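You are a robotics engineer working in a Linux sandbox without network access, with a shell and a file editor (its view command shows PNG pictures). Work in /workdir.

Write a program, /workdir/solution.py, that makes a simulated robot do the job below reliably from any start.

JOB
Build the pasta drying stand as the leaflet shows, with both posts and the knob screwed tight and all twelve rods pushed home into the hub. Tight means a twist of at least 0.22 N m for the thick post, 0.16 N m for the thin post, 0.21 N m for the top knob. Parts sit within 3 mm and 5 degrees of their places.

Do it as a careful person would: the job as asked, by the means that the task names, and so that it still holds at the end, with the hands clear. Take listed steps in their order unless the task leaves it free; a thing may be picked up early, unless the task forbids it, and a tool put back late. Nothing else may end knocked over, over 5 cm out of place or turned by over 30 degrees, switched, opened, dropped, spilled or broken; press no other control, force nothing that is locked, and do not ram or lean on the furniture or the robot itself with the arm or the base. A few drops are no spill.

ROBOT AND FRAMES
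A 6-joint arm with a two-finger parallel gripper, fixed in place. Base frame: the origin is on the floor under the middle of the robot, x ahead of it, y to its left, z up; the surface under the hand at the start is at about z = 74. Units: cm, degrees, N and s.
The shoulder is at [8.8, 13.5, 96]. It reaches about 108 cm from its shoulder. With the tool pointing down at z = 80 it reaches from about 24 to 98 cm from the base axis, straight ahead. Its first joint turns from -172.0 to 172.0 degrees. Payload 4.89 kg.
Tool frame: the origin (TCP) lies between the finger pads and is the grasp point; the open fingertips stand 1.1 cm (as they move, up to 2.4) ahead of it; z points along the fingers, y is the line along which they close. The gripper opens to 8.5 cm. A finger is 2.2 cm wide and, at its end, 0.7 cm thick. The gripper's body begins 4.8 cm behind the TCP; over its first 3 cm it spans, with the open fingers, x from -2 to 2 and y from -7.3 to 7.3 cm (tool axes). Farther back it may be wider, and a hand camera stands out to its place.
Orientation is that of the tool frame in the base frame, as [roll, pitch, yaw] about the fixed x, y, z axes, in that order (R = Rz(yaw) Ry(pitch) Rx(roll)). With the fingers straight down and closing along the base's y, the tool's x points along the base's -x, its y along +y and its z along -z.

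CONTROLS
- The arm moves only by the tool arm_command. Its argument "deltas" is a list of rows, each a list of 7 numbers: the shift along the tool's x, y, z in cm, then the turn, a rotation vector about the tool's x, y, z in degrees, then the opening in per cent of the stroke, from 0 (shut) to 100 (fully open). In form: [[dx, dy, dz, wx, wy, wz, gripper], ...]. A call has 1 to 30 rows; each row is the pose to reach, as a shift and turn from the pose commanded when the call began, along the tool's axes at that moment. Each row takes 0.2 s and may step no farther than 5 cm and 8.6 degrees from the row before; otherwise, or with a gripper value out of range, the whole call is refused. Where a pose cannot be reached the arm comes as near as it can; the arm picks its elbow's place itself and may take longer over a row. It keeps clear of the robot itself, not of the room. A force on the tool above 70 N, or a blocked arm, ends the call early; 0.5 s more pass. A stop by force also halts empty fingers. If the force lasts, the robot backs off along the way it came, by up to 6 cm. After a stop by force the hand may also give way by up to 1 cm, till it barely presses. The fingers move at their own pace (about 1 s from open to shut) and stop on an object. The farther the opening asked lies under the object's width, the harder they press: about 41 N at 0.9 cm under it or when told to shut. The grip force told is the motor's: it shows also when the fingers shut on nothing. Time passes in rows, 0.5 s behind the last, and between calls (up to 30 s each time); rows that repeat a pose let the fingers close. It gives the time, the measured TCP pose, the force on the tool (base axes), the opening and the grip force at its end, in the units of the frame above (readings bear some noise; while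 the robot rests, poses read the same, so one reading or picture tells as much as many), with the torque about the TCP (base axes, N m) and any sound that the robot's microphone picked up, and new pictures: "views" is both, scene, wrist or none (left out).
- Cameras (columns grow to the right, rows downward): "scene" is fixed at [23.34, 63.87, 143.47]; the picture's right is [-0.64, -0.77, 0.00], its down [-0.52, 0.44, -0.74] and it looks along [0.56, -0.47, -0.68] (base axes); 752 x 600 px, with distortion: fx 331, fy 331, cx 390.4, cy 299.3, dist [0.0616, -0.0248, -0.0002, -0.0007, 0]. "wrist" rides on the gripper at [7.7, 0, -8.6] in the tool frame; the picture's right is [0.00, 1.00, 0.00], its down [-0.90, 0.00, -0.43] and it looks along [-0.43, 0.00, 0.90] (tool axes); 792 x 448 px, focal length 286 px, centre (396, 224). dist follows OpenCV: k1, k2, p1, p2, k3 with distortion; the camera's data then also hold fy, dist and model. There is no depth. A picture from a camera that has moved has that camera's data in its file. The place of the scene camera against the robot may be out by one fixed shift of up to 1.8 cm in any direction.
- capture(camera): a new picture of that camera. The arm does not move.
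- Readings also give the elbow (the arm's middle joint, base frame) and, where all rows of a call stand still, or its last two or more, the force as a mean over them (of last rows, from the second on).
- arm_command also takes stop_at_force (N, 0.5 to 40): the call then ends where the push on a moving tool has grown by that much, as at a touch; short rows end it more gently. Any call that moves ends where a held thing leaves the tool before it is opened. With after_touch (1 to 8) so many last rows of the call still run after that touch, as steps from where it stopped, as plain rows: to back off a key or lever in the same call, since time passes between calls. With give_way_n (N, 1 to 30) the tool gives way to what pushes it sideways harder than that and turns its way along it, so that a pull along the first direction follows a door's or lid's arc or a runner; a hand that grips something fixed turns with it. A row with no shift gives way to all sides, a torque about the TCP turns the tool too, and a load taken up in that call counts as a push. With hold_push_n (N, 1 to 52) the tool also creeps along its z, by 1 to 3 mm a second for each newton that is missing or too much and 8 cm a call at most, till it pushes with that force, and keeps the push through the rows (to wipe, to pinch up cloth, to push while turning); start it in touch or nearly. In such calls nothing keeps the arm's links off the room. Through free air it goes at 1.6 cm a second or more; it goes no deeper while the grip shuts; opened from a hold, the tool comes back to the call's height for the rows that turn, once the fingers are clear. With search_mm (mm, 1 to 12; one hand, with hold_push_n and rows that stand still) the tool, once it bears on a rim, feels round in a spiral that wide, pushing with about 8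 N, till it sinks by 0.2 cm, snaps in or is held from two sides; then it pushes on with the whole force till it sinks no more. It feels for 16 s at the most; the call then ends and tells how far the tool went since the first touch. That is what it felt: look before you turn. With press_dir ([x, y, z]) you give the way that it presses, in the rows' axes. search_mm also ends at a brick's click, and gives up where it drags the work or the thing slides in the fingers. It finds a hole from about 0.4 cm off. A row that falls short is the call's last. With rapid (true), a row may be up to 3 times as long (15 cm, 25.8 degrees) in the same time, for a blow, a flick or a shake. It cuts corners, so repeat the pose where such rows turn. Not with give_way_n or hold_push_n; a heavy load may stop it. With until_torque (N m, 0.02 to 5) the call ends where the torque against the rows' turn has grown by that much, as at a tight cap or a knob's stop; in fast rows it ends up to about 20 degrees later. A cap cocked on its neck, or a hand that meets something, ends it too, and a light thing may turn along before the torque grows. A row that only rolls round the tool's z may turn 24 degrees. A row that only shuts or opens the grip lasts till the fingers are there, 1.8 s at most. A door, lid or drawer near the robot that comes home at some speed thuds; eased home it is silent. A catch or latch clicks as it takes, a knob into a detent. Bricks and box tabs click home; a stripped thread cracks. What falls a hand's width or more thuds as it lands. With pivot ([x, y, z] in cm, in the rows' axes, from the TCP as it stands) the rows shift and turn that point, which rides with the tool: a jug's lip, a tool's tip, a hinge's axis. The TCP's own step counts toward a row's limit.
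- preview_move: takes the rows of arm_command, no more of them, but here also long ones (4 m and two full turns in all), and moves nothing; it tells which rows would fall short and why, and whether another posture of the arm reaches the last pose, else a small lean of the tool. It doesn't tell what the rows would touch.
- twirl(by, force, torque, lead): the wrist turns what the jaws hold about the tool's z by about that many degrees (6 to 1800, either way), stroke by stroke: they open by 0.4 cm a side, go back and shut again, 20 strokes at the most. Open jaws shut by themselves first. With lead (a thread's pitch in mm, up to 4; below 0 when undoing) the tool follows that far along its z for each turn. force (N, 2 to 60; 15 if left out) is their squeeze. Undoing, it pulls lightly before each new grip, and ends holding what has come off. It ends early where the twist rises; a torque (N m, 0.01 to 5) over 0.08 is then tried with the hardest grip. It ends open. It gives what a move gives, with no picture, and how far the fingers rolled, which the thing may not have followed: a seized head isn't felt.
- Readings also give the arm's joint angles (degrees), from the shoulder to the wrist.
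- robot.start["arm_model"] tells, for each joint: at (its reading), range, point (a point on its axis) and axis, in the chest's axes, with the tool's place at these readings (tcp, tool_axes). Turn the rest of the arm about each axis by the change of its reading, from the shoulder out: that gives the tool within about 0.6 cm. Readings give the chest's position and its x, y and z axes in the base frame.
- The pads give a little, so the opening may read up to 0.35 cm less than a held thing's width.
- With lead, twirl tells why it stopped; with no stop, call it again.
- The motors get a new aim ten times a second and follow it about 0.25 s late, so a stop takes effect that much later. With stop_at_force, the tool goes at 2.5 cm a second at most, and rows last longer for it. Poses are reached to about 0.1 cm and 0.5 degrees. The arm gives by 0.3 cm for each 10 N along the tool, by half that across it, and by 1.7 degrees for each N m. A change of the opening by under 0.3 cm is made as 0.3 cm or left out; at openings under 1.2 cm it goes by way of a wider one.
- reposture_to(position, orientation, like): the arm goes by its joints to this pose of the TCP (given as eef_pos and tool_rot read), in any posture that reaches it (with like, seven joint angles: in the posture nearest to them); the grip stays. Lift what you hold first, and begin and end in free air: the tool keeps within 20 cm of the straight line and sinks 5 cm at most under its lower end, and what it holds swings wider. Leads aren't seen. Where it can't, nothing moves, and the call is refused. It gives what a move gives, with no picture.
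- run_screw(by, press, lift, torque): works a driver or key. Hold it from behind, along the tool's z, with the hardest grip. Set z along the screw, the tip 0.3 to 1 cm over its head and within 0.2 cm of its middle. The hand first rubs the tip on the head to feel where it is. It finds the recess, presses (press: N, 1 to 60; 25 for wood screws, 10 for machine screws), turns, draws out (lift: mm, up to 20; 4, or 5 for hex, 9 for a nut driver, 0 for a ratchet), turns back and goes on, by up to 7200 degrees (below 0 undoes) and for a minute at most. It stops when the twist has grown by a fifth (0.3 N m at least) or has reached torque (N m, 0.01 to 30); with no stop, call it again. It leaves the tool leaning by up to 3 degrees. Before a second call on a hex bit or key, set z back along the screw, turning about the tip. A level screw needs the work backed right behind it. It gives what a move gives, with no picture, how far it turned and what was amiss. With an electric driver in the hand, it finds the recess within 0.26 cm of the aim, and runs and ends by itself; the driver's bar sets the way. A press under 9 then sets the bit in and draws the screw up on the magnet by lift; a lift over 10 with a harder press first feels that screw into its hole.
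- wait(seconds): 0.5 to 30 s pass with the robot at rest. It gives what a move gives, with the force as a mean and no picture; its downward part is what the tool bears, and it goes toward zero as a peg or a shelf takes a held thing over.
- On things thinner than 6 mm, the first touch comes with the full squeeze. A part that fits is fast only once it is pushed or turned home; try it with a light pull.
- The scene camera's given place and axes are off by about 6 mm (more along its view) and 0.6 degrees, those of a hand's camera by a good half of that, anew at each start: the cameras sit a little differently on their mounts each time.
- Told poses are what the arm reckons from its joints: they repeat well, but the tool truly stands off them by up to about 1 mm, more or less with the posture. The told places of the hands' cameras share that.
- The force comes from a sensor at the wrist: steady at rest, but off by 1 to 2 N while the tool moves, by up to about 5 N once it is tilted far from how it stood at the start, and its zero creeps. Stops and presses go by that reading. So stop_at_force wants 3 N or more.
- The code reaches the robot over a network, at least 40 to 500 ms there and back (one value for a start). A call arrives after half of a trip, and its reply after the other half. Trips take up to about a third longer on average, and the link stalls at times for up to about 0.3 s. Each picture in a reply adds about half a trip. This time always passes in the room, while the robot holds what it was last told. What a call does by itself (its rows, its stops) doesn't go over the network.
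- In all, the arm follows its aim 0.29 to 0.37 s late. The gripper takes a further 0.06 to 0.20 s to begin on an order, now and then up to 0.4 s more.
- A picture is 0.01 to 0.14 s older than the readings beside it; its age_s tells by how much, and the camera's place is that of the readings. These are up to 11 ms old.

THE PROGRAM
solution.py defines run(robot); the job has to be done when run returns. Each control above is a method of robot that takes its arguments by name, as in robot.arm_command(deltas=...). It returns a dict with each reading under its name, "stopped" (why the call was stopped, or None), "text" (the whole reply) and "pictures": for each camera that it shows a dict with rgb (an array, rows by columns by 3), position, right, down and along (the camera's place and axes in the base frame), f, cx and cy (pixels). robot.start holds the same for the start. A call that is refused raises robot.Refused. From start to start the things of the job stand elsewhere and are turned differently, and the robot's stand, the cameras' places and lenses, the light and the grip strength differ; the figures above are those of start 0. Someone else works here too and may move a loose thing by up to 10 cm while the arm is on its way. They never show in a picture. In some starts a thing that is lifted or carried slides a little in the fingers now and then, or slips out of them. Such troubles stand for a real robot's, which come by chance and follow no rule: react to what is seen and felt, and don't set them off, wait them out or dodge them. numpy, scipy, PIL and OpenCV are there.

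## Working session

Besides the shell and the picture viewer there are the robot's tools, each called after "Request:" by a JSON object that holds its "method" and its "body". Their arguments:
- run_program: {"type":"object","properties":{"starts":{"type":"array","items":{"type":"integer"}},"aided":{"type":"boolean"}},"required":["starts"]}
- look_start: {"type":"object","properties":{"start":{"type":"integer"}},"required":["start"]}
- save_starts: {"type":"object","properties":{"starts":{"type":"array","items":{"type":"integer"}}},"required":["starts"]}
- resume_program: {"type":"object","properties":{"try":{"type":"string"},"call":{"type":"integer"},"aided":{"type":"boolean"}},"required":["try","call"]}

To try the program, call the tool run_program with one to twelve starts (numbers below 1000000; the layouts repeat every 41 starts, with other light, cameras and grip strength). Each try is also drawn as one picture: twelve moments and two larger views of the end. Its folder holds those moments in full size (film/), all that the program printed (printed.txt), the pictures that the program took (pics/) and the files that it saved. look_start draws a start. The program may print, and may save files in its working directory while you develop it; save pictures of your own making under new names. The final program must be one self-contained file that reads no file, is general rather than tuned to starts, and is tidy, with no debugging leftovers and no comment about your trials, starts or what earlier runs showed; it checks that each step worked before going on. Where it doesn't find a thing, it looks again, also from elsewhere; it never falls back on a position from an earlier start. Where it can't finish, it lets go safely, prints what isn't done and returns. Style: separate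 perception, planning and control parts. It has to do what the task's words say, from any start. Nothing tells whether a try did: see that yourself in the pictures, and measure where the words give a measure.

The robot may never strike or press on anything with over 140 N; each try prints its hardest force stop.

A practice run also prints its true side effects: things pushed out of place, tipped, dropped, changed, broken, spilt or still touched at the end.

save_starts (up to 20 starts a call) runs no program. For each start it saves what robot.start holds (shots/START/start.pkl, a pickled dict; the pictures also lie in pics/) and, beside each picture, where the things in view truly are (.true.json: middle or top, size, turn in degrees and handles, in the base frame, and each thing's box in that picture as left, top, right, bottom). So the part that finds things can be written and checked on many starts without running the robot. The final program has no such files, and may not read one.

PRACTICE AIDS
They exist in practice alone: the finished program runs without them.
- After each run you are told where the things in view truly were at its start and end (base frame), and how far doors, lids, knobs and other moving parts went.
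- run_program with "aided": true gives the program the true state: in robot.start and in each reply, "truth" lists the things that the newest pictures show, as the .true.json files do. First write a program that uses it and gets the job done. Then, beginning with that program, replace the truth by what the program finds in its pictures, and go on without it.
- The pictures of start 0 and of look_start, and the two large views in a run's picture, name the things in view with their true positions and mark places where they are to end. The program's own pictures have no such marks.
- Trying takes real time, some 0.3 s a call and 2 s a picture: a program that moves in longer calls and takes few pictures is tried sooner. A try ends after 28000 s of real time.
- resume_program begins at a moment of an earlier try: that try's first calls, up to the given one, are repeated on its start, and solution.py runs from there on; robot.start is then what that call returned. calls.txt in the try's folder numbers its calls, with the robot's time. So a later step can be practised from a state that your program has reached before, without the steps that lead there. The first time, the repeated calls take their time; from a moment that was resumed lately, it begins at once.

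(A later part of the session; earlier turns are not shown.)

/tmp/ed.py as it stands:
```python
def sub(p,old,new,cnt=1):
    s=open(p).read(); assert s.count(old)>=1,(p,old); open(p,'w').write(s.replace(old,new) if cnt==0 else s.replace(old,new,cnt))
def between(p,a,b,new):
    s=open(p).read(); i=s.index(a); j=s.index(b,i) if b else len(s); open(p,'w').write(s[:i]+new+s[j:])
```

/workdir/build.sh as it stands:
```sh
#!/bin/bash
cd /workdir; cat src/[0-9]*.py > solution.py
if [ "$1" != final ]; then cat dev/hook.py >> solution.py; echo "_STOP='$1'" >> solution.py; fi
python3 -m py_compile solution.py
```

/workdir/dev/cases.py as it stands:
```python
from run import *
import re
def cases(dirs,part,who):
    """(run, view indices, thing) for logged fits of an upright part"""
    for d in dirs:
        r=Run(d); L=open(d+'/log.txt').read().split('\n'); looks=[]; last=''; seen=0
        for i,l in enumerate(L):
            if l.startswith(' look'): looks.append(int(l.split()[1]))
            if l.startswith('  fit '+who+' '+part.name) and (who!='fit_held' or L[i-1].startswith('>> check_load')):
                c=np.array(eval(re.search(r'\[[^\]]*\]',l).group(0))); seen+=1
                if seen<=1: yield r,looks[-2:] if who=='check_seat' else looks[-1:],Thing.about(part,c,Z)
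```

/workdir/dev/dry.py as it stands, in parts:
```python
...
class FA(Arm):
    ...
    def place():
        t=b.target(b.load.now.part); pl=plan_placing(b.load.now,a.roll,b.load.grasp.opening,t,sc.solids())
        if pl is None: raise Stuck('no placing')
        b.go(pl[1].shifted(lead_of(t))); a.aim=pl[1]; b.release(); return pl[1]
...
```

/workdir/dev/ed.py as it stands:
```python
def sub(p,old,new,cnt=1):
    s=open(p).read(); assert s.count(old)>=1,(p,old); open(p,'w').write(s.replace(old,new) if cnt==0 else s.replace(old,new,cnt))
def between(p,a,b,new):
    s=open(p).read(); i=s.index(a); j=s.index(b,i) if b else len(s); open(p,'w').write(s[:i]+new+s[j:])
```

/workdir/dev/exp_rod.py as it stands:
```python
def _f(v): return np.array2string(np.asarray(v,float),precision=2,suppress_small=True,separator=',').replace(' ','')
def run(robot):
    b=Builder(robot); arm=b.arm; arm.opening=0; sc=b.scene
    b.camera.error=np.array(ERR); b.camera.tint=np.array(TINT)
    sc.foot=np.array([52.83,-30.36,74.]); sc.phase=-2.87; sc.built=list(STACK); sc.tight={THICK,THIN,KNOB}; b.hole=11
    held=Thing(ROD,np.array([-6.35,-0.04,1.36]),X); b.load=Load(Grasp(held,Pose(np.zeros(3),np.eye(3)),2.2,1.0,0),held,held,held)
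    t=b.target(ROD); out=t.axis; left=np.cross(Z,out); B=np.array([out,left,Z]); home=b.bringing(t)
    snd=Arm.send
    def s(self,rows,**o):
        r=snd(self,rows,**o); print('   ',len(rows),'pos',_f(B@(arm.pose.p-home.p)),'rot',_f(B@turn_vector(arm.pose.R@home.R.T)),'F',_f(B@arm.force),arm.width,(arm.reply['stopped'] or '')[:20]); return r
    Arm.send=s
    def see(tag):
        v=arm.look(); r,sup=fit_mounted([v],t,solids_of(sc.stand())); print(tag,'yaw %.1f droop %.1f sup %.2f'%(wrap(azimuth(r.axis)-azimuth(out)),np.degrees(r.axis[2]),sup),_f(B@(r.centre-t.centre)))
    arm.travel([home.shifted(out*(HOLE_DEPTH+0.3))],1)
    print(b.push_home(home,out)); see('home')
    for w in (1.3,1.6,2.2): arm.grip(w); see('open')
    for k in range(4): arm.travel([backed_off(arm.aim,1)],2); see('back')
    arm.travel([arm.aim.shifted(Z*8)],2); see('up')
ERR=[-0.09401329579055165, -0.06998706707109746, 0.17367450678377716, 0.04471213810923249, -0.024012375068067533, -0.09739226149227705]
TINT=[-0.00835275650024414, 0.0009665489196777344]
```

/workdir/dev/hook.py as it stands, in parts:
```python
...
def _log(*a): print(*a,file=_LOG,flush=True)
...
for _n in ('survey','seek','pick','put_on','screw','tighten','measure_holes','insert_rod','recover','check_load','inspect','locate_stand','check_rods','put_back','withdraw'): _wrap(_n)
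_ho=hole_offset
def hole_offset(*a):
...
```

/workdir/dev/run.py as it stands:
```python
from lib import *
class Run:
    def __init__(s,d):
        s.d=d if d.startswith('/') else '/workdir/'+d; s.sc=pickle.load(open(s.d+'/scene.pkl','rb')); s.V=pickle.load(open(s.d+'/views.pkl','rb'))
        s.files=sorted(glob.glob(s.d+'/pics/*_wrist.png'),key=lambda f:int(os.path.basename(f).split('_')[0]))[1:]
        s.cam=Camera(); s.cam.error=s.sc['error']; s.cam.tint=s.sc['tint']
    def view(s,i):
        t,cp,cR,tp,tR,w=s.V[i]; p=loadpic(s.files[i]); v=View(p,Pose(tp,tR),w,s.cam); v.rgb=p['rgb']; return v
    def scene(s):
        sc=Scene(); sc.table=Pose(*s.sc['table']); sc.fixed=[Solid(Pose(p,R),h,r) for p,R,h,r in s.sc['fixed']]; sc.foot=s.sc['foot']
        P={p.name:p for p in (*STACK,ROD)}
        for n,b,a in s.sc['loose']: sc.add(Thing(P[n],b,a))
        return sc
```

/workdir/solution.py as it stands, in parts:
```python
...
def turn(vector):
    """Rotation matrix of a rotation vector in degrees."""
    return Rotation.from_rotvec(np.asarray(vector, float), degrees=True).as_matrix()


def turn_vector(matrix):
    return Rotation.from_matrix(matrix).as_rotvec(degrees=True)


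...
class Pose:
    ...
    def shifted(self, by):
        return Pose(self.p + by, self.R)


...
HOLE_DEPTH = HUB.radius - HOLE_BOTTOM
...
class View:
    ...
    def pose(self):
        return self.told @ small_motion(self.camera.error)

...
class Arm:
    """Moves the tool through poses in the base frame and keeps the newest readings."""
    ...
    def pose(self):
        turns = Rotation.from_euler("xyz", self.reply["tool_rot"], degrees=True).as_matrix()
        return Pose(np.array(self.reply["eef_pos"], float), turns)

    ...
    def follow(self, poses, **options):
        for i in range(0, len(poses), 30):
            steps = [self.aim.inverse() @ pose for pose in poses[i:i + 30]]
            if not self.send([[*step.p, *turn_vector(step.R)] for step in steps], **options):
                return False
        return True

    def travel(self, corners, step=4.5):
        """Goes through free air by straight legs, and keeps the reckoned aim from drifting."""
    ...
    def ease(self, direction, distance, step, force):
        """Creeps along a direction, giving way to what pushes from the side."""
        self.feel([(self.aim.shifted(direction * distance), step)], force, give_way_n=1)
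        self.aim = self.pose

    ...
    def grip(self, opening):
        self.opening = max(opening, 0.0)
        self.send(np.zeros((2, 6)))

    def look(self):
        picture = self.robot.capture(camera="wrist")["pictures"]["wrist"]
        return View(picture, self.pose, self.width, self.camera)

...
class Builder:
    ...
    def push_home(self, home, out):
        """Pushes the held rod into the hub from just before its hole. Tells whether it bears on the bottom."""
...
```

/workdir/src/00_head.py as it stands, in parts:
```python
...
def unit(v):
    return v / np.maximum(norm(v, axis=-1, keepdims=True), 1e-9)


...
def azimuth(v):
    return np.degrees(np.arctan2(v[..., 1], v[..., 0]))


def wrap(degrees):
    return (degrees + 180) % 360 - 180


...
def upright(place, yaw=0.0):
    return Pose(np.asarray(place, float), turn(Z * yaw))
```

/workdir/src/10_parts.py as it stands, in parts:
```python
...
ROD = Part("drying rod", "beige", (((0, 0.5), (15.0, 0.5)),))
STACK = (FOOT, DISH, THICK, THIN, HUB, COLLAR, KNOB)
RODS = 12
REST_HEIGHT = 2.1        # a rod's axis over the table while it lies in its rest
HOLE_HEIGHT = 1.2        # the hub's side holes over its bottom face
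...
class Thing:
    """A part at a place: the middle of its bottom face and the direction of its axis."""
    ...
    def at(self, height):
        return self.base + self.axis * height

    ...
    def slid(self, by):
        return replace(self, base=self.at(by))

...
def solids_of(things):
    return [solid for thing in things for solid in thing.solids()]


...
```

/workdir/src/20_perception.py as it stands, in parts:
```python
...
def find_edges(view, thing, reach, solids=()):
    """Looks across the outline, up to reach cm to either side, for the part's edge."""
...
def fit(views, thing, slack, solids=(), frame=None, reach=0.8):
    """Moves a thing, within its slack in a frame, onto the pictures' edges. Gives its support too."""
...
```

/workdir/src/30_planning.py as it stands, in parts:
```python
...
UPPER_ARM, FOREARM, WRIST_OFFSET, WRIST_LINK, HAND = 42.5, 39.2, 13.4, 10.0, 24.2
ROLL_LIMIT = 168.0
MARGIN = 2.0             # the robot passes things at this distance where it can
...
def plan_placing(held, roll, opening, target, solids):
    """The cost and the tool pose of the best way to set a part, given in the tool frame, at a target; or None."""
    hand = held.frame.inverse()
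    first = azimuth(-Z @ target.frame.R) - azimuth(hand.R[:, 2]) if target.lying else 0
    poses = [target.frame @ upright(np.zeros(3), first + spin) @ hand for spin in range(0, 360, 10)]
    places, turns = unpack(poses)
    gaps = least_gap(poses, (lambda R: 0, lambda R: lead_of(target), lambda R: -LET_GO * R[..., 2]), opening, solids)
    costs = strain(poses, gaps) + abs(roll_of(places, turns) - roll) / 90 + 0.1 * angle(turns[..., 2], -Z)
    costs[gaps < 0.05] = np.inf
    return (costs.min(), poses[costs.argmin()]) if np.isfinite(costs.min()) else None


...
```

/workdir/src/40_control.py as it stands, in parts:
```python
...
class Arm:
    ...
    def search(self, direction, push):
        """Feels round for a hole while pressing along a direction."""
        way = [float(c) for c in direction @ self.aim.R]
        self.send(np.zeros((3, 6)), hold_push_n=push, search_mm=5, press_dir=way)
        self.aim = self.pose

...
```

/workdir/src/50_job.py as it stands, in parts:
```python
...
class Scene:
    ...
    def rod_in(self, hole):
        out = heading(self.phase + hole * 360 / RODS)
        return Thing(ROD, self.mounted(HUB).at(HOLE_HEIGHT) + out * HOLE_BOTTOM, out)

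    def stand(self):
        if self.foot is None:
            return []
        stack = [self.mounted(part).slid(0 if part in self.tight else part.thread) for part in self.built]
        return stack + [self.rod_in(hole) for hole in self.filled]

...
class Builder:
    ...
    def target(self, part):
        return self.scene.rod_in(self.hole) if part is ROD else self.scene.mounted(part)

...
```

```bash
cd /workdir/dev; python3 - <<'EOF'
from cases import *
for k,h in ((7,11),(9,11),(5,10),(8,11)):
    d='/workdir/runs/023_start%d'%k; r=Run(d); sc=r.scene(); L=open(d+'/log.txt').read().split('\n'); ph=[l for l in L if l.startswith('  phase')][-1].split(); sc.foot=np.array(eval(ph[2])); sc.phase=float(ph[1]); sc.built=list(STACK)
    o=[]
    for i,l in enumerate(L):
        if l.startswith('  hole'):
            j=[int(x.split()[1]) for x in L[:i] if x.startswith(' look')][-1]; v=r.view(j); t=sc.rod_in(h); t=Thing(ROD,t.base,unit(t.axis-Z*.035))
            f,s=fit([v],t,np.array([.03,.03,.1,3,3,.1]),solids_of(sc.stand()),t.slid(1.2).frame,.6); n=len(find_edges(v,f,.1,solids_of(sc.stand())).points)
            o.append('h%d:%.1f/%.1f(%.2f,%d)'%(round((azimuth(v.tool.p-sc.foot)-sc.phase)/30)%12,wrap(azimuth(f.axis)-azimuth(t.axis)),np.degrees(f.axis[2]),s,n))
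    print(k,*o)
EOF
```

```text
7 h11:0.1/-0.1(0.70,123) h10:0.2/-1.4(0.89,62) h0:1.5/-1.0(0.98,62) h9:1.5/-2.1(0.94,49) h8:2.0/-2.0(0.58,7) h7:0.0/-2.0(0.00,0) h6:0.0/-2.0(0.00,0) h5:0.0/-2.0(0.00,0) h4:0.0/-2.0(0.00,0) h3:0.0/-2.0(0.00,0) h2:2.1/-2.0(0.92,11) h1:2.2/-2.1(1.00,49)
9 h11:-0.0/0.3(0.75,110) h0:0.7/-1.8(0.97,60) h10:1.2/-1.4(0.97,61) h1:2.0/-1.8(1.00,48) h9:1.7/-1.7(1.00,51) h2:0.0/-2.0(0.00,0) h8:0.0/-2.0(0.00,0) h7:0.0/-2.0(0.00,0) h6:0.0/-2.0(0.00,0) h5:0.0/-2.0(0.00,0) h5:0.0/-2.0(0.00,0) h4:0.0/-2.0(0.00,0) h3:0.0/-2.0(0.00,0)
5 h10:0.1/-0.0(0.70,115) h11:1.4/-1.2(0.97,64) h9:1.6/-1.6(0.98,62) h0:2.5/-1.5(1.00,54) h8:1.8/-1.8(1.00,51) h1:2.2/-1.6(1.00,13) h1:2.3/-1.5(1.00,13) h7:2.2/-1.9(0.58,8) h6:0.0/-2.0(0.00,0) h5:0.0/-2.0(0.00,0) h4:0.0/-2.0(0.00,0) h3:0.0/-2.0(0.00,0) h2:0.0/-2.0(0.00,0)
8 h5:0.0/-2.0(0.00,0) h4:0.0/-2.0(0.00,0) h6:0.0/-2.0(0.00,0) h6:0.0/-2.0(0.00,0) h3:0.0/-2.0(0.00,0) h3:0.0/-2.0(0.00,0) h2:0.0/-2.0(0.00,0) h1:-0.3/-1.5(0.00,51) h0:-0.4/-1.6(0.00,60) h11:0.6/-0.3(0.66,122) h10:1.1/-1.0(0.98,59) h9:2.0/-1.7(1.00,52) h9:2.1/-1.7(1.00,53) h7:0.0/-2.0(0.00,0) h8:0.0/-2.0(0.00,0)
```

```bash
cd /workdir && python3 - <<'EOF'
s=open('dev/exp_rod.py').read()
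i=s.index("    snd=Arm.send"); j=s.index("ERR=")
s=s[:i]+'''    def see(tag):
        v=arm.look(); r,sup=fit([v],Thing(ROD,t.base,unit(out-Z*.035)),np.array([.03,.03,.1,3,.1,.1]) if 0 else np.array([.03,.03,.1,3,3,.1]),solids_of(sc.stand()),t.slid(1.2).frame,.6); print(tag,'yaw %.1f droop %.1f sup %.2f'%(wrap(azimuth(r.axis)-azimuth(out)),np.degrees(r.axis[2]),sup),_f(B@(r.centre-t.centre)))
    h0=home; b0=np.degrees(np.arcsin(h0.R[2,1])); print(b0)
    for bank in (-10,-22.5,-16,-30,-45,-5):
        M=Pose(t.base,turn(out*(bank-b0)))@Pose(-t.base,np.eye(3)); home=M@h0
        arm.travel([home.shifted(out*(HOLE_DEPTH+0.6))],1); arm.travel([home.shifted(out*(HOLE_DEPTH+0.3))],1)
        print('bank %.1f'%np.degrees(np.arcsin(home.R[2,1])),'q7',arm.roll,b.push_home(home,out),'short %.2f'%((arm.pose.p-home.p)@out),'rot',_f(B@turn_vector(arm.pose.R@home.R.T)))
        arm.grip(2.2); see(' open')
        for k in range(2):
            robot.wait(seconds=30); robot.wait(seconds=30); see(' later')
        arm.follow([home]*2); arm.grip(0); arm.ease(out,3,0.15,8)
'''+s[j:]
open('dev/exp_rod.py','w').write(s)
EOF
cat src/[0-5]*.py dev/exp_rod.py > solution.py
```

```text
(no output)
```

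Request:
{"method": "resume_program", "body": {"try": "runs/023_start7", "call": 261}}

```text
start 7: the program crashed; ended at 1290 s after 80 calls; force stops 0; side effects: none; picture: runs/029_start7/film.png
truly, at the start (base frame, cm): marble foot middle [52.9, -30.5, 76.2], turned 97.0 degrees; flour dish middle [95.6, -19.5, 75.2], turned 114.0 degrees; rod hub middle [53.1, -80.7, 75.8], turned 91.0 degrees; brass collar middle [71.0, -38.9, 74.5], turned -54.0 degrees; drying rod middle [84.2, -3.5, 76.1], turned -80.0 degrees; drying rod middle [81.1, -4.1, 76.1], turned -80.0 degrees; drying rod middle [77.9, -4.7, 76.1], turned -80.0 degrees; drying rod middle [74.8, -5.2, 76.1], turned -80.0 degrees; drying rod middle [71.6, -5.8, 76.1], turned -80.0 degrees; drying rod middle [68.5, -6.3, 76.1], turned -80.0 degrees; drying rod middle [33.3, -45.3, 76.1], turned -23.0 degrees; drying rod middle [32.1, -48.2, 76.1], turned -23.0 degrees; drying rod middle [30.8, -51.2, 76.1], turned -23.0 degrees; drying rod middle [29.6, -54.1, 76.1], turned -23.0 degrees; drying rod middle [28.3, -57.1, 76.1], turned -23.0 degrees; drying rod middle [27.1, -60.0, 76.1], turned -23.0 degrees
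truly, at the end (base frame, cm): marble foot middle [52.9, -30.4, 76.2], turned 97.0 degrees; flour dish middle [52.9, -30.4, 77.4], turned 94.0 degrees; rod hub middle [52.9, -30.5, 95.9], turned 117.0 degrees; brass collar middle [52.9, -30.4, 98.2], turned -60.0 degrees; drying rod middle [84.2, -3.5, 76.1], turned -80.0 degrees; drying rod middle [81.1, -4.1, 76.1], turned -80.0 degrees; drying rod middle [77.9, -4.7, 76.1], turned -80.0 degrees; drying rod middle [74.8, -5.2, 76.1], turned -80.0 degrees; drying rod middle [71.6, -5.8, 76.1], turned -80.0 degrees; drying rod middle [68.5, -6.3, 76.1], turned -80.0 degrees; drying rod middle [62.1, -38.2, 77.2], turned -45.0 degrees; drying rod middle [32.1, -48.2, 76.1], turned -23.0 degrees; drying rod middle [30.8, -51.2, 76.1], turned -23.0 degrees; drying rod middle [29.6, -54.1, 76.1], turned -23.0 degrees; drying rod middle [28.3, -57.1, 76.1], turned -23.0 degrees; drying rod middle [27.1, -60.0, 76.1], turned -23.0 degrees
-10.09999999999999
bank -10.2 q7 164.3 True short 0.10 rot [-0.2,-0.1,0.17]
 open yaw 1.1 droop -1.1 sup 0.87 [0.09,0.14,-0.16]
 later yaw 1.2 droop -1.2 sup 0.88 [0.09,0.14,-0.16]
 later yaw 1.1 droop -1.1 sup 0.87 [0.09,0.14,-0.16]
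bank 2.3 q7 169.4 True short -0.04 rot [-0.4,-0.4,0.57]
 open yaw 0.3 droop -1.4 sup 0.87 [0.08,0.04,-0.2]
 later yaw 0.3 droop -1.4 sup 0.87 [0.07,0.04,-0.19]
 later yaw 0.3 droop -1.4 sup 0.88 [0.08,0.04,-0.2]
bank -4.2 q7 167.0 True short -0.17 rot [-0.3,-0.4,-0.13]
 open yaw 0.0 droop -1.2 sup 0.90 [0.07,-0.,-0.17]
 later yaw 0.0 droop -1.1 sup 0.90 [0.07,-0.,-0.17]
 later yaw 0.0 droop -1.1 sup 0.90 [0.07,-0.,-0.16]
bank 9.8 q7 172.3 True short -0.13 rot [-0.7,-0.5,-0.03]
 open yaw -0.4 droop -1.2 sup 0.90 [0.09,-0.06,-0.17]
 later yaw -0.4 droop -1.2 sup 0.90 [0.09,-0.06,-0.17]
 later yaw -0.4 droop -1.2 sup 0.90 [0.09,-0.06,-0.17]
bank 24.8 q7 175.3 False short 2.05 rot [2.,-0.58,0.88]
 open yaw 0.5 droop -2.1 sup 0.00 [-0.01,0.05,-0.28]
 later yaw 1.1 droop -2.4 sup 0.00 [-0.01,0.12,-0.31]
 later yaw 0.6 droop -2.2 sup 0.00 [-0.,0.07,-0.28]
Traceback (most recent call last):
  File "solution.py", line 1822, in run
    print('bank %.1f'%np.degrees(np.arcsin(home.R[2,1])),'q7',arm.roll,b.push_home(home,out),'short %.2f'%((arm.pose.p-home.p)@out),'rot',_f(B@turn_vector(arm.pose.R@home.R.T)))
                                                                       ~~~~~~~~~~~^^^^^^^^^^
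  File "solution.py", line 1716, in push_home
    arm.ease(-out, short() - HOLE_DEPTH + 1.1, 0.05, 6)
                   ~~~~~^^
  File "solution.py", line 1713, in short
    self.check_grip()
    ~~~~~~~~~~~~~~~^^
  File "solution.py", line 1508, in check_grip
    raise Mishap(f"the {self.load.now.part.name} is not in the hand")
<run_path>.Mishap: the drying rod is not in the hand
```

```bash
cd /workdir && PYTHONPATH=dev python3 - <<'EOF'
from ed import *
p='src/30_planning.py'
sub(p,"ROLL_LIMIT = 168.0","ROLL_LIMIT = 171.0")
sub(p,'''    poses = [target.frame @ upright(np.zeros(3), first + spin) @ hand for spin in range(0, 360, 10)]''',
'''    spins = np.arange(0, 360, ROD_FACET if target.lying else 10)
    poses = [target.frame @ upright(np.zeros(3), first + spin) @ hand for spin in spins]''')
sub('src/10_parts.py',"REST_HEIGHT = 2.1 ","ROD_FACET = 22.5         # a rod that is rolled by other than whole facets settles askew in its hole\nREST_HEIGHT = 2.1 ")
p='dev/hook.py'
sub(p,"_ho=hole_offset","""_fm=fit_mounted
def fit_mounted(views,place,solids):
    t,s=_fm(views,place,solids)
    if place.part is ROD: _log('  rodend az %.0f ex %.2f yaw %.1f droop %.1f sup %.2f'%(azimuth(place.axis),(t.at(15)-place.at(15))@place.axis,wrap(azimuth(t.axis)-azimuth(place.axis)),np.degrees(t.axis[2]),s))
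    else: _log('  seat',place.part.name,_f(t.base-place.base),'sup %.2f'%s)
    return t,s
_ph=Builder.push_home
def push_home(self,home,out):
    r=_ph(self,home,out); d=self.arm.pose.p-home.p; _log('  push az %.0f bank %.0f front %.0f'%(azimuth(out),np.degrees(np.arcsin(home.R[2,1])),home.R[:,0]@out),r,_f([d@out,d@np.cross(Z,out),d[2]])); return r
Builder.push_home=push_home
_ho=hole_offset""")
EOF
cat > dev/summ.py <<'EOF'
import sys,re,numpy as np
for d in sys.argv[1:]:
    L=open(d+'/log.txt').read().split('\n'); P={}; n=0; fails=0; sh=[]
    for l in L:
        if l.startswith('  push az'):
            w=l.split(); n+=1; fails+=w[7]=='False'; P[int(w[2])]=(int(w[4]),int(w[6]))
            if w[7]=='True': sh.append(eval(w[8])[0])
    E=[l.split() for l in L if l.startswith('  rodend')][-12:]
    ex=[float(w[4]) for w in E]; odd=[]
    for w in E:
        k=min(P,key=lambda a:abs((a-int(w[2])+180)%360-180)); b,f=P[k]
        if abs(b)>3 or f<0 or abs(float(w[6]))>0.9: odd.append('b%d%s:y%s'%(b,'F'*(f<0),w[6]))
    tw=[]; 
    for i,l in enumerate(L):
        if l.startswith('>> tighten'): tw.append([])
        if 'tighten/wrench' in l: tw[-1].append(float(re.search(r'Tz (\S+)',l).group(1)))
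    t=[l for l in L if l.startswith(' c')][-1].split()[1]
    sl=[float(l.split()[-1]) for l in L if l.startswith('  load')]
    print(d.split('/')[-1],t,'push %d/%d'%(n-fails,n),'short %.2f..%.2f'%(min(sh),max(sh)) if sh else '','ex %.2f..%.2f'%(min(ex),max(ex)) if ex else '','minsup %s'%min(w[10] for w in E) if E else '',*odd,'tw',*['%.2f'%sorted(x[-4:])[-2] for x in tw if x],'slid',*['%.1f'%s for s in sl if s>.3])
    for l in L:
        if l.startswith('!!') and l.split()[1] in('put_on','screw','pick','insert_rod','check_rods','seek','survey','measure_holes') or l.startswith('>> seek') or 'Traceback' in l or 'out of reach' in l or ('stopped' in l and 'travel' in l): print('     ',l[:60] if not l.startswith(' c') else l[:45]+' '+l[l.find(' w ')+12:][:80])
EOF
./build.sh all && cd dev && (python3 dry.py runs/023_start{32,0,1,2,5,6} > /tmp/a.txt 2>&1 & python3 dry.py runs/023_start{28,7,8,9,10,20} > /tmp/b.txt 2>&1; wait; cat /tmp/a.txt /tmp/b.txt | cut -c1-260); python3 - <<'EOF'
from cases import *
for k in (0,5):
    d='/workdir/runs/023_start%d'%k; r=Run(d); sc=r.scene(); L=open(d+'/log.txt').read().split('\n')
    ph=[l for l in L if l.startswith('  phase')][-1].split(); sc.phase=float(ph[1]); sc.foot=np.array(eval(ph[2])); sc.built=list(STACK); sc.tight=set(STACK)
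    i=[i for i,l in enumerate(L) if 'check_rods' in l][0]; idx=[int(l.split()[1]) for l in L[i:] if l.startswith(' look')]
    vs=[r.view(i) for i in idx]; o=[]
    for h in range(12):
        p=sc.rod_in(h); t,s=fit_mounted(vs,p,solids_of(sc.stand())); o.append(((t.at(15)-p.at(15))@p.axis,s,np.degrees(t.axis[2])))
    print(np.array(o).T)
EOF
```

```text
_start32 29s 1054 {'detour0+': 51, 'detour0-': 4, 'detour8+': 3, 'detour8-': 1, 'ramble8+': 1} ['top knob sideways', 'h11 b23', 'h10 b-22', 'h0 b45', 'h9 b-22', 'h1 b23', 'h8 b-22', 'final 1']
3_start0 19s 1074 {'detour0+': 56, 'detour0-': 1, 'detour8+': 1} ['h11 b-22']
3_start1 14s 1010 {'detour0+': 56, 'detour0-': 1, 'detour8+': 1} ['h11 b-45']
3_start2 16s 1062 {'detour0+': 56, 'detour0-': 1, 'detour8+': 1} ['h10 b23', 'h11 b45']
3_start5 16s 1082 {'detour0+': 56, 'detour0-': 1, 'detour8+': 1} ['h11 b-22']
3_start6 18s 1049 {'detour0+': 56, 'detour0-': 1, 'detour8+': 1} ['h10 b23']
_start28 23s 1047 {'detour0+': 54, 'detour0-': 3, 'detour8+': 3} ['h11 b-45', 'h10 b-22', 'h0 b23']
3_start7 21s 1080 {'detour0+': 56, 'detour0-': 1, 'detour8+': 1} ['h10 b-22']
3_start8 23s 1084 {'detour0+': 56, 'detour0-': 1, 'detour8+': 1} ['h11 b-22']
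3_start9 19s 1059 {'detour0+': 56, 'detour0-': 1, 'detour8+': 1} []
_start10 23s 1039 {'detour0+': 55, 'detour0-': 2, 'detour8+': 2} ['h10 b23']
_start20 17s 1041 {'detour0+': 56, 'detour0-': 1, 'detour8+': 1} ['h10 b-45']
[[-0.17 -0.13 -0.12 -0.15 -0.21 -0.2  -0.13 -0.11 -0.06 -0.21 -0.18  0.33]
 [ 0.99  0.99  0.96  0.99  0.98  0.98  0.95  0.98  0.99  0.99  0.98  0.99]
 [-1.74 -1.46 -1.89 -1.94 -1.57 -1.88 -1.89 -1.83 -2.12 -1.42 -1.35 -2.58]]
[[ 0.02 -0.01 -0.02 -0.08 -0.14 -0.16 -0.1  -0.05 -0.07 -0.08 -0.01 -0.  ]
 [ 0.98  0.98  0.99  1.    0.98  1.    0.93  0.93  0.94  0.98  0.97  0.98]
 [-2.07 -2.38 -2.48 -2.23 -2.21 -1.96 -2.37 -2.61 -2.21 -2.06 -2.28 -2.24]]
```

```bash
cd /workdir && ./build.sh all && wc -l solution.py src/*.py && ls runs | tail -20 && cat dev/summ.py
```

```text
  1867 solution.py
   144 src/00_head.py
   145 src/10_parts.py
   445 src/20_perception.py
   322 src/30_planning.py
   129 src/40_control.py
   624 src/50_job.py
  3676 total
021_start3
022_start0
023_start0
023_start1
023_start10
023_start2
023_start20
023_start28
023_start32
023_start5
023_start6
023_start7
023_start8
023_start9
024_start0
025_start0
026_start0
027_start0
028_start7
029_start7
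import sys,re,numpy as np
for d in sys.argv[1:]:
    L=open(d+'/log.txt').read().split('\n'); P={}; n=0; fails=0; sh=[]
    for l in L:
        if l.startswith('  push az'):
            w=l.split(); n+=1; fails+=w[7]=='False'; P[int(w[2])]=(int(w[4]),int(w[6]))
            if w[7]=='True': sh.append(eval(w[8])[0])
    E=[l.split() for l in L if l.startswith('  rodend')][-12:]
    ex=[float(w[4]) for w in E]; odd=[]
    for w in E:
        k=min(P,key=lambda a:abs((a-int(w[2])+180)%360-180)); b,f=P[k]
        if abs(b)>3 or f<0 or abs(float(w[6]))>0.9: odd.append('b%d%s:y%s'%(b,'F'*(f<0),w[6]))
    tw=[]; 
    for i,l in enumerate(L):
        if l.startswith('>> tighten'): tw.append([])
        if 'tighten/wrench' in l: tw[-1].append(float(re.search(r'Tz (\S+)',l).group(1)))
    t=[l for l in L if l.startswith(' c')][-1].split()[1]
    sl=[float(l.split()[-1]) for l in L if l.startswith('  load')]
    print(d.split('/')[-1],t,'push %d/%d'%(n-fails,n),'short %.2f..%.2f'%(min(sh),max(sh)) if sh else '','ex %.2f..%.2f'%(min(ex),max(ex)) if ex else '','minsup %s'%min(w[10] for w in E) if E else '',*odd,'tw',*['%.2f'%sorted(x[-4:])[-2] for x in tw if x],'slid',*['%.1f'%s for s in sl if s>.3])
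    for l in L:
        if l.startswith('!!') and l.split()[1] in('put_on','screw','pick','insert_rod','check_rods','seek','survey','measure_holes') or l.startswith('>> seek') or 'Traceback' in l or 'out of reach' in l or ('stopped' in l and 'travel' in l): print('     ',l[:60] if not l.startswith(' c') else l[:45]+' '+l[l.find(' w ')+12:][:80])
```

```bash
cd /workdir && cat src/00_head.py src/10_parts.py src/40_control.py
```

```text
"""Builds the pasta drying stand with one arm and its wrist camera.

Sections: geometry, parts, perception, planning, control, job.
Units are cm, degrees, N and N m; places are in the robot's base frame.
"""
from copy import copy
from dataclasses import dataclass, replace
from functools import partial
from itertools import product

import cv2
import numpy as np
from scipy.ndimage import gaussian_filter1d, map_coordinates
from scipy.spatial.transform import Rotation

# =============================================================================
# Geometry
# =============================================================================

X, Y, Z = np.eye(3)
norm = np.linalg.norm


def unit(v):
    return v / np.maximum(norm(v, axis=-1, keepdims=True), 1e-9)


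def dot(a, b):
    return np.sum(a * b, axis=-1)


def flat(v):
    """The horizontal part of a vector."""
    return v * [1, 1, 0]


def heading(degrees):
    """Horizontal unit vectors at the given azimuths."""
    a = np.radians(degrees)
    return np.stack([np.cos(a), np.sin(a), np.zeros_like(a)], axis=-1)


def azimuth(v):
    return np.degrees(np.arctan2(v[..., 1], v[..., 0]))


def wrap(degrees):
    return (degrees + 180) % 360 - 180


def angle(a, b):
    return np.degrees(np.arccos(np.clip(dot(unit(a), unit(b)), -1, 1)))


def turn(vector):
    """Rotation matrix of a rotation vector in degrees."""
    return Rotation.from_rotvec(np.asarray(vector, float), degrees=True).as_matrix()


def turn_vector(matrix):
    return Rotation.from_matrix(matrix).as_rotvec(degrees=True)


def swing(a, b):
    """The smallest rotation that takes direction a to direction b."""
    return turn(unit(np.cross(a, b)) * angle(a, b))


def across(axis):
    """Two unit vectors at right angles to an axis and to each other."""
    u = unit(np.cross(axis, np.where(abs(axis[..., 2:]) < 0.9, Z, X)))
    return u, np.cross(axis, u)


@dataclass(frozen=True, eq=False)
class Pose:
    p: np.ndarray
    R: np.ndarray

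    def __matmul__(self, other):
        return Pose(self.world(other.p), self.R @ other.R)

    def world(self, points):
        return points @ self.R.T + self.p

    def local(self, points):
        return (points - self.p) @ self.R

    def inverse(self):
        return Pose(-self.p @ self.R, self.R.T)

    def shifted(self, by):
        return Pose(self.p + by, self.R)


def small_motion(x):
    """The pose of a shift and a rotation vector."""
    return Pose(x[:3], turn(x[3:]))


def pointing_down(yaw, lean=0.0):
    """Tool orientation whose -x heads along yaw, the fingers leaning that way by lean."""
    return turn(Z * yaw) @ turn(-Y * lean) @ np.diag([-1.0, 1.0, -1.0])


@dataclass(frozen=True, eq=False)
class Solid:
    """A box, or a cylinder about its own z, given by its middle and half sizes."""
    pose: Pose
    half: np.ndarray
    round: bool = False

    def distance(self, points):
        q = abs(self.pose.local(points))
        if self.round:
            q = np.stack([np.hypot(q[..., 0], q[..., 1]), q[..., 2]], axis=-1) - self.half[1:]
        else:
            q = q - self.half
        return norm(np.maximum(q, 0), axis=-1) + np.minimum(q.max(axis=-1), 0)

    def hides(self, eye, points):
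        """Whether the line of sight from the eye to each point passes through the solid."""
        start = self.pose.local(eye)
        way = self.pose.local(points) - start + 1e-9
        half = self.half - 0.04
        ends = np.stack([(-half - start) / way, (half - start) / way])
        enter, leave = ends.min(axis=0).max(axis=-1), ends.max(axis=0).min(axis=-1)
        if self.round:
            a, b = dot(way[..., :2], way[..., :2]), way[..., :2] @ start[:2]
            root = np.sqrt(np.maximum(b * b - a * (start[:2] @ start[:2] - half[0] ** 2), 0))
            enter, leave = np.maximum(enter, (-b - root) / a), np.minimum(leave, (root - b) / a)
        return np.maximum(enter, 0) < np.minimum(leave, 1)


def box(frame, x, y, z):
    """A box spanning the given ranges in a frame."""
    spans = np.array([x, y, z], float)
    return Solid(Pose(frame.world(spans.mean(axis=1)), frame.R), abs(np.diff(spans)[:, 0]) / 2)


def upright(place, yaw=0.0):
    return Pose(np.asarray(place, float), turn(Z * yaw))


# =============================================================================
# Parts
# =============================================================================

TABLE = 74.0
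TABLE_SIZE = (72.0, 130.0)
STUD_RADIUS = 0.4
PITCH = 0.125


@dataclass(frozen=True, eq=False)
class Part:
    """A turned part. Heights count from its bottom face along its axis."""
    name: str
    colour: str
    lumps: tuple          # convex profiles of (height, radius), the main body first
    seat: float = 0.0     # where the next part rests on it
    stud: float = 0.0     # where its stud ends
    hole: tuple = ()      # (height, radius) of a bore seen from above
    twist: float = 0.0    # the torque at which it counts as tight
    thread: float = 0.0   # how far it sinks as it is screwed down

    @property
    def length(self):
        return self.lumps[0][-1][0]

    @property
    def radius(self):
        return max(r for _, r in self.lumps[0])


FOOT = Part("marble foot", "white", (((0, 9.5), (2.0, 9.5), (2.2, 9.3)),), seat=2.2, stud=4.4)
DISH = Part("flour dish", "blue", (((0, 6.95), (2.4, 7.47)),), seat=0.4, hole=(0.4, 0.46))
THICK = Part("thick post", "walnut", (((0, 1.8), (9.0, 1.8)),), seat=9.0, stud=10.8, twist=0.22, thread=0.5)
THIN = Part("thin post", "wood", (((0, 1.4), (8.5, 1.4)),), seat=8.5, stud=14.7, twist=0.16, thread=0.5)
HUB = Part("rod hub", "wood", (((0, 4.93), (2.4, 4.93)), ((2.4, 2.0), (3.6, 2.0))),
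           seat=3.6, hole=(3.6, 0.45))
COLLAR = Part("brass collar", "brass", (((0, 1.4), (1.0, 1.4)),), seat=1.0)
KNOB = Part("top knob", "red", (((0, 1.57), (2.4, 1.63), (2.75, 1.53), (3.05, 1.22), (3.3, 0.7), (3.4, 0.1)),),
            twist=0.21, thread=0.75)
ROD = Part("drying rod", "beige", (((0, 0.5), (15.0, 0.5)),))
STACK = (FOOT, DISH, THICK, THIN, HUB, COLLAR, KNOB)

RODS = 12
ROD_FACET = 22.5         # a rod that is rolled by other than whole facets settles askew in its hole
REST_HEIGHT = 2.1        # a rod's axis over the table while it lies in its rest
HOLE_HEIGHT = 1.2        # the hub's side holes over its bottom face
HOLE_BOTTOM = 2.6        # their inner ends from the hub's axis
HOLE_RADIUS = 0.57
HOLE_DEPTH = HUB.radius - HOLE_BOTTOM
PADS = Pose(Z * 1.3, np.eye(3))     # where the pads bear on a part, in the tool frame
LEAFLET_WIDTH, LEAFLET_SLANT, LEAFLET_LEAN, LEAFLET_DEPTH = 42.0, 30.6, 30.0, 19.3


def level(part):
    """The height of a part's bottom face in the finished stand."""
    return TABLE + sum(p.seat for p in STACK[:STACK.index(part)])


def stud_end(part):
    """The height of the stud's end over which a part goes."""
    return max(level(below) + below.stud for below in STACK[:STACK.index(part)])


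@dataclass(frozen=True, eq=False)
class Thing:
    """A part at a place: the middle of its bottom face and the direction of its axis."""
    part: Part
    base: np.ndarray
    axis: np.ndarray

    @staticmethod
    def about(part, centre, axis):
        return Thing(part, centre - axis * part.length / 2, axis)

    @property
    def centre(self):
        return self.at(self.part.length / 2)

    @property
    def frame(self):
        return Pose(self.base, np.column_stack([*across(self.axis), self.axis]))

    @property
    def lying(self):
        return abs(self.axis[2]) < 0.6

    def at(self, height):
        return self.base + self.axis * height

    def moved(self, pose):
        return Thing(self.part, pose.world(self.base), pose.R @ self.axis)

    def slid(self, by):
        return replace(self, base=self.at(by))

    def reversed(self):
        return Thing.about(self.part, self.centre, -self.axis)

    def apart(self, other):
        """The greater of the distances between the two things' ends."""
        return max(norm(self.at(h) - other.at(h)) for h in (0, self.part.length))

    def shell(self):
        """Points spread over the surface."""
        circle = heading(np.arange(0, 360, 15 if self.part.radius > 3 else 60))
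        return np.vstack([s.pose.world(circle * s.half[0] + Z * h) for s in self.solids()
                          for h in np.linspace(-s.half[2], s.half[2], int(s.half[2]) + 2)])

    def solids(self):
        spans = [(lump[0][0], lump[-1][0], max(r for _, r in lump)) for lump in self.part.lumps]
        if self.part.stud:
            spans.append((self.part.length, self.part.stud, STUD_RADIUS))
        R = self.frame.R
        return [Solid(Pose(self.at((low + high) / 2), R), np.array([r, r, (high - low) / 2]), True)
                for low, high, r in spans]


def solids_of(things):
    return [solid for thing in things for solid in thing.solids()]


def fingertip(opening):
    """How far the fingertips stand ahead of the TCP."""
    return 2.4 - 1.3 * (opening / 8.5) ** 2.5


def finger_boxes(opening):
    """Spans (x, y, z) in the tool frame of the pads, the fingers' backs and their links."""
    y, tip = opening / 2, fingertip(opening)
    side = [((-1.12, 1.12), (y, y + 0.75), (tip - 3.9, tip)),
            ((-1.12, 1.12), (y + 0.6, y + 1.5), (tip - 5.0, tip - 1.9)),
            ((-1.6, 1.6), (y + 0.1, min(y + 4.7, 7.3)), (tip - 8.5, tip - 4.6))]
    return side + [(x, (-far, -near), z) for x, (near, far), z in side]


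def leaflet_solids(frame):
    """The sheet and its back leg; the frame lies on the sheet's lower edge, x pointing back."""
    width = (-LEAFLET_WIDTH / 2, LEAFLET_WIDTH / 2)
    sheet = frame @ Pose(np.zeros(3), turn(Y * LEAFLET_LEAN))
    ridge = frame.local(sheet.world(Z * LEAFLET_SLANT))
    return [box(sheet, (0, 3), width, (0, LEAFLET_SLANT - 0.5)),
            box(frame, (ridge[0] - 0.5, LEAFLET_DEPTH), width, (0, ridge[2]))]


# =============================================================================
# Control
# =============================================================================

STROKE = 8.5
GIVE = 0.012             # cm that the arm gives sideways for each newton


class Mishap(Exception):
    """A step did not go as planned; it may be tried again."""


class Arm:
    """Moves the tool through poses in the base frame and keeps the newest readings."""

    def __init__(self, robot, camera):
        self.robot, self.camera = robot, camera
        self.reply = robot.start
        self.aim = self.pose       # the commanded pose, from which rows count
        self.opening = STROKE

    @property
    def pose(self):
        turns = Rotation.from_euler("xyz", self.reply["tool_rot"], degrees=True).as_matrix()
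        return Pose(np.array(self.reply["eef_pos"], float), turns)

    @property
    def width(self):
        return self.reply["grip_width"]

    @property
    def roll(self):
        return self.reply["joint angles"][-1]

    @property
    def force(self):
        return np.array(self.reply["force"], float)

    @property
    def twist(self):
        return self.reply["torque"][2]

    def send(self, rows, **options):
        """Runs rows of shift and turn at the present opening. Tells whether they ran to their end."""
        deltas = [[*map(float, row), 100 * min(self.opening, STROKE) / STROKE] for row in rows]
        self.reply = self.robot.arm_command(deltas=deltas, views="none", **options)
        self.aim = self.aim @ small_motion(np.array(rows[-1], float))
        if self.reply["stopped"] or norm(self.aim.p - self.pose.p) > 0.7:
            self.aim = self.pose
        return not self.reply["stopped"]

    def follow(self, poses, **options):
        for i in range(0, len(poses), 30):
            steps = [self.aim.inverse() @ pose for pose in poses[i:i + 30]]
            if not self.send([[*step.p, *turn_vector(step.R)] for step in steps], **options):
                return False
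        return True

    def travel(self, corners, step=4.5):
        """Goes through free air by straight legs, and keeps the reckoned aim from drifting."""
        poses = []
        for start, goal in zip([self.aim, *corners], corners):
            poses += between(start, goal, step) + [goal]
        if not self.follow(poses):
            raise Mishap(f"a move was stopped: {self.reply['stopped']}")
        miss = self.aim.inverse() @ self.pose
        self.aim = self.aim @ small_motion(0.35 * np.append(miss.p, turn_vector(miss.R)))

    def feel(self, legs, force, **options):
        """Creeps through (pose, cm a row) legs. Tells whether a touch ended the move."""
        poses, start = [], self.aim
        for goal, step in legs:
            poses += between(start, goal, step, 2)
            start = goal
        return not self.follow(poses, stop_at_force=force, **options)

    def ease(self, direction, distance, step, force):
        """Creeps along a direction, giving way to what pushes from the side."""
        self.feel([(self.aim.shifted(direction * distance), step)], force, give_way_n=1)
        self.aim = self.pose

    def bear(self, direction, unloaded, force):
        """Goes on in tiny steps, for a few millimetres at most. Tells whether it came to push with the force."""
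        for _ in range(8):
            if (unloaded - self.force) @ direction > force:
                return True
            self.follow([self.aim.shifted(direction * 0.05)] * 3)
        return False

    def search(self, direction, push):
        """Feels round for a hole while pressing along a direction."""
        way = [float(c) for c in direction @ self.aim.R]
        self.send(np.zeros((3, 6)), hold_push_n=push, search_mm=5, press_dir=way)
        self.aim = self.pose

    def give_way(self, unloaded):
        """Follows the side push of a gripped thing that stands fast, till it has all but gone."""
        for _ in range(4):
            push = flat(self.force - unloaded)
            if norm(push) < 2:
                break
            self.follow([self.aim.shifted(GIVE * push)] * 2)

    def grip(self, opening):
        self.opening = max(opening, 0.0)
        self.send(np.zeros((2, 6)))

    def look(self):
        picture = self.robot.capture(camera="wrist")["pictures"]["wrist"]
        return View(picture, self.pose, self.width, self.camera)

    def roll_to(self, roll, place):
        """Rolls the empty hand about its own axis and centres it on a place."""
        by = roll - self.roll
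        turns = np.linspace(0, by, int(abs(by) / 23.5) + 2)
        if not self.send([[*self.aim.local(place), 0, 0, a] for a in turns]):
            raise Mishap(f"the hand could not turn back: {self.reply['stopped']}")

    def spin(self, degrees, torque):
        """Turns a held screw in. Tells whether it began to resist."""
        turns = np.linspace(0, degrees, int(degrees / 23) + 2)
        return not self.send([[0, 0, PITCH * a / 360, 0, 0, a] for a in turns], until_torque=torque)

    def wrench(self, degrees):
        """Turns a held screw on slowly and gives the torque with which it resists."""
        self.send([[0, 0, 0, 0, 0, a] for a in np.arange(2, degrees + 1, 2)])
        return self.twist
```

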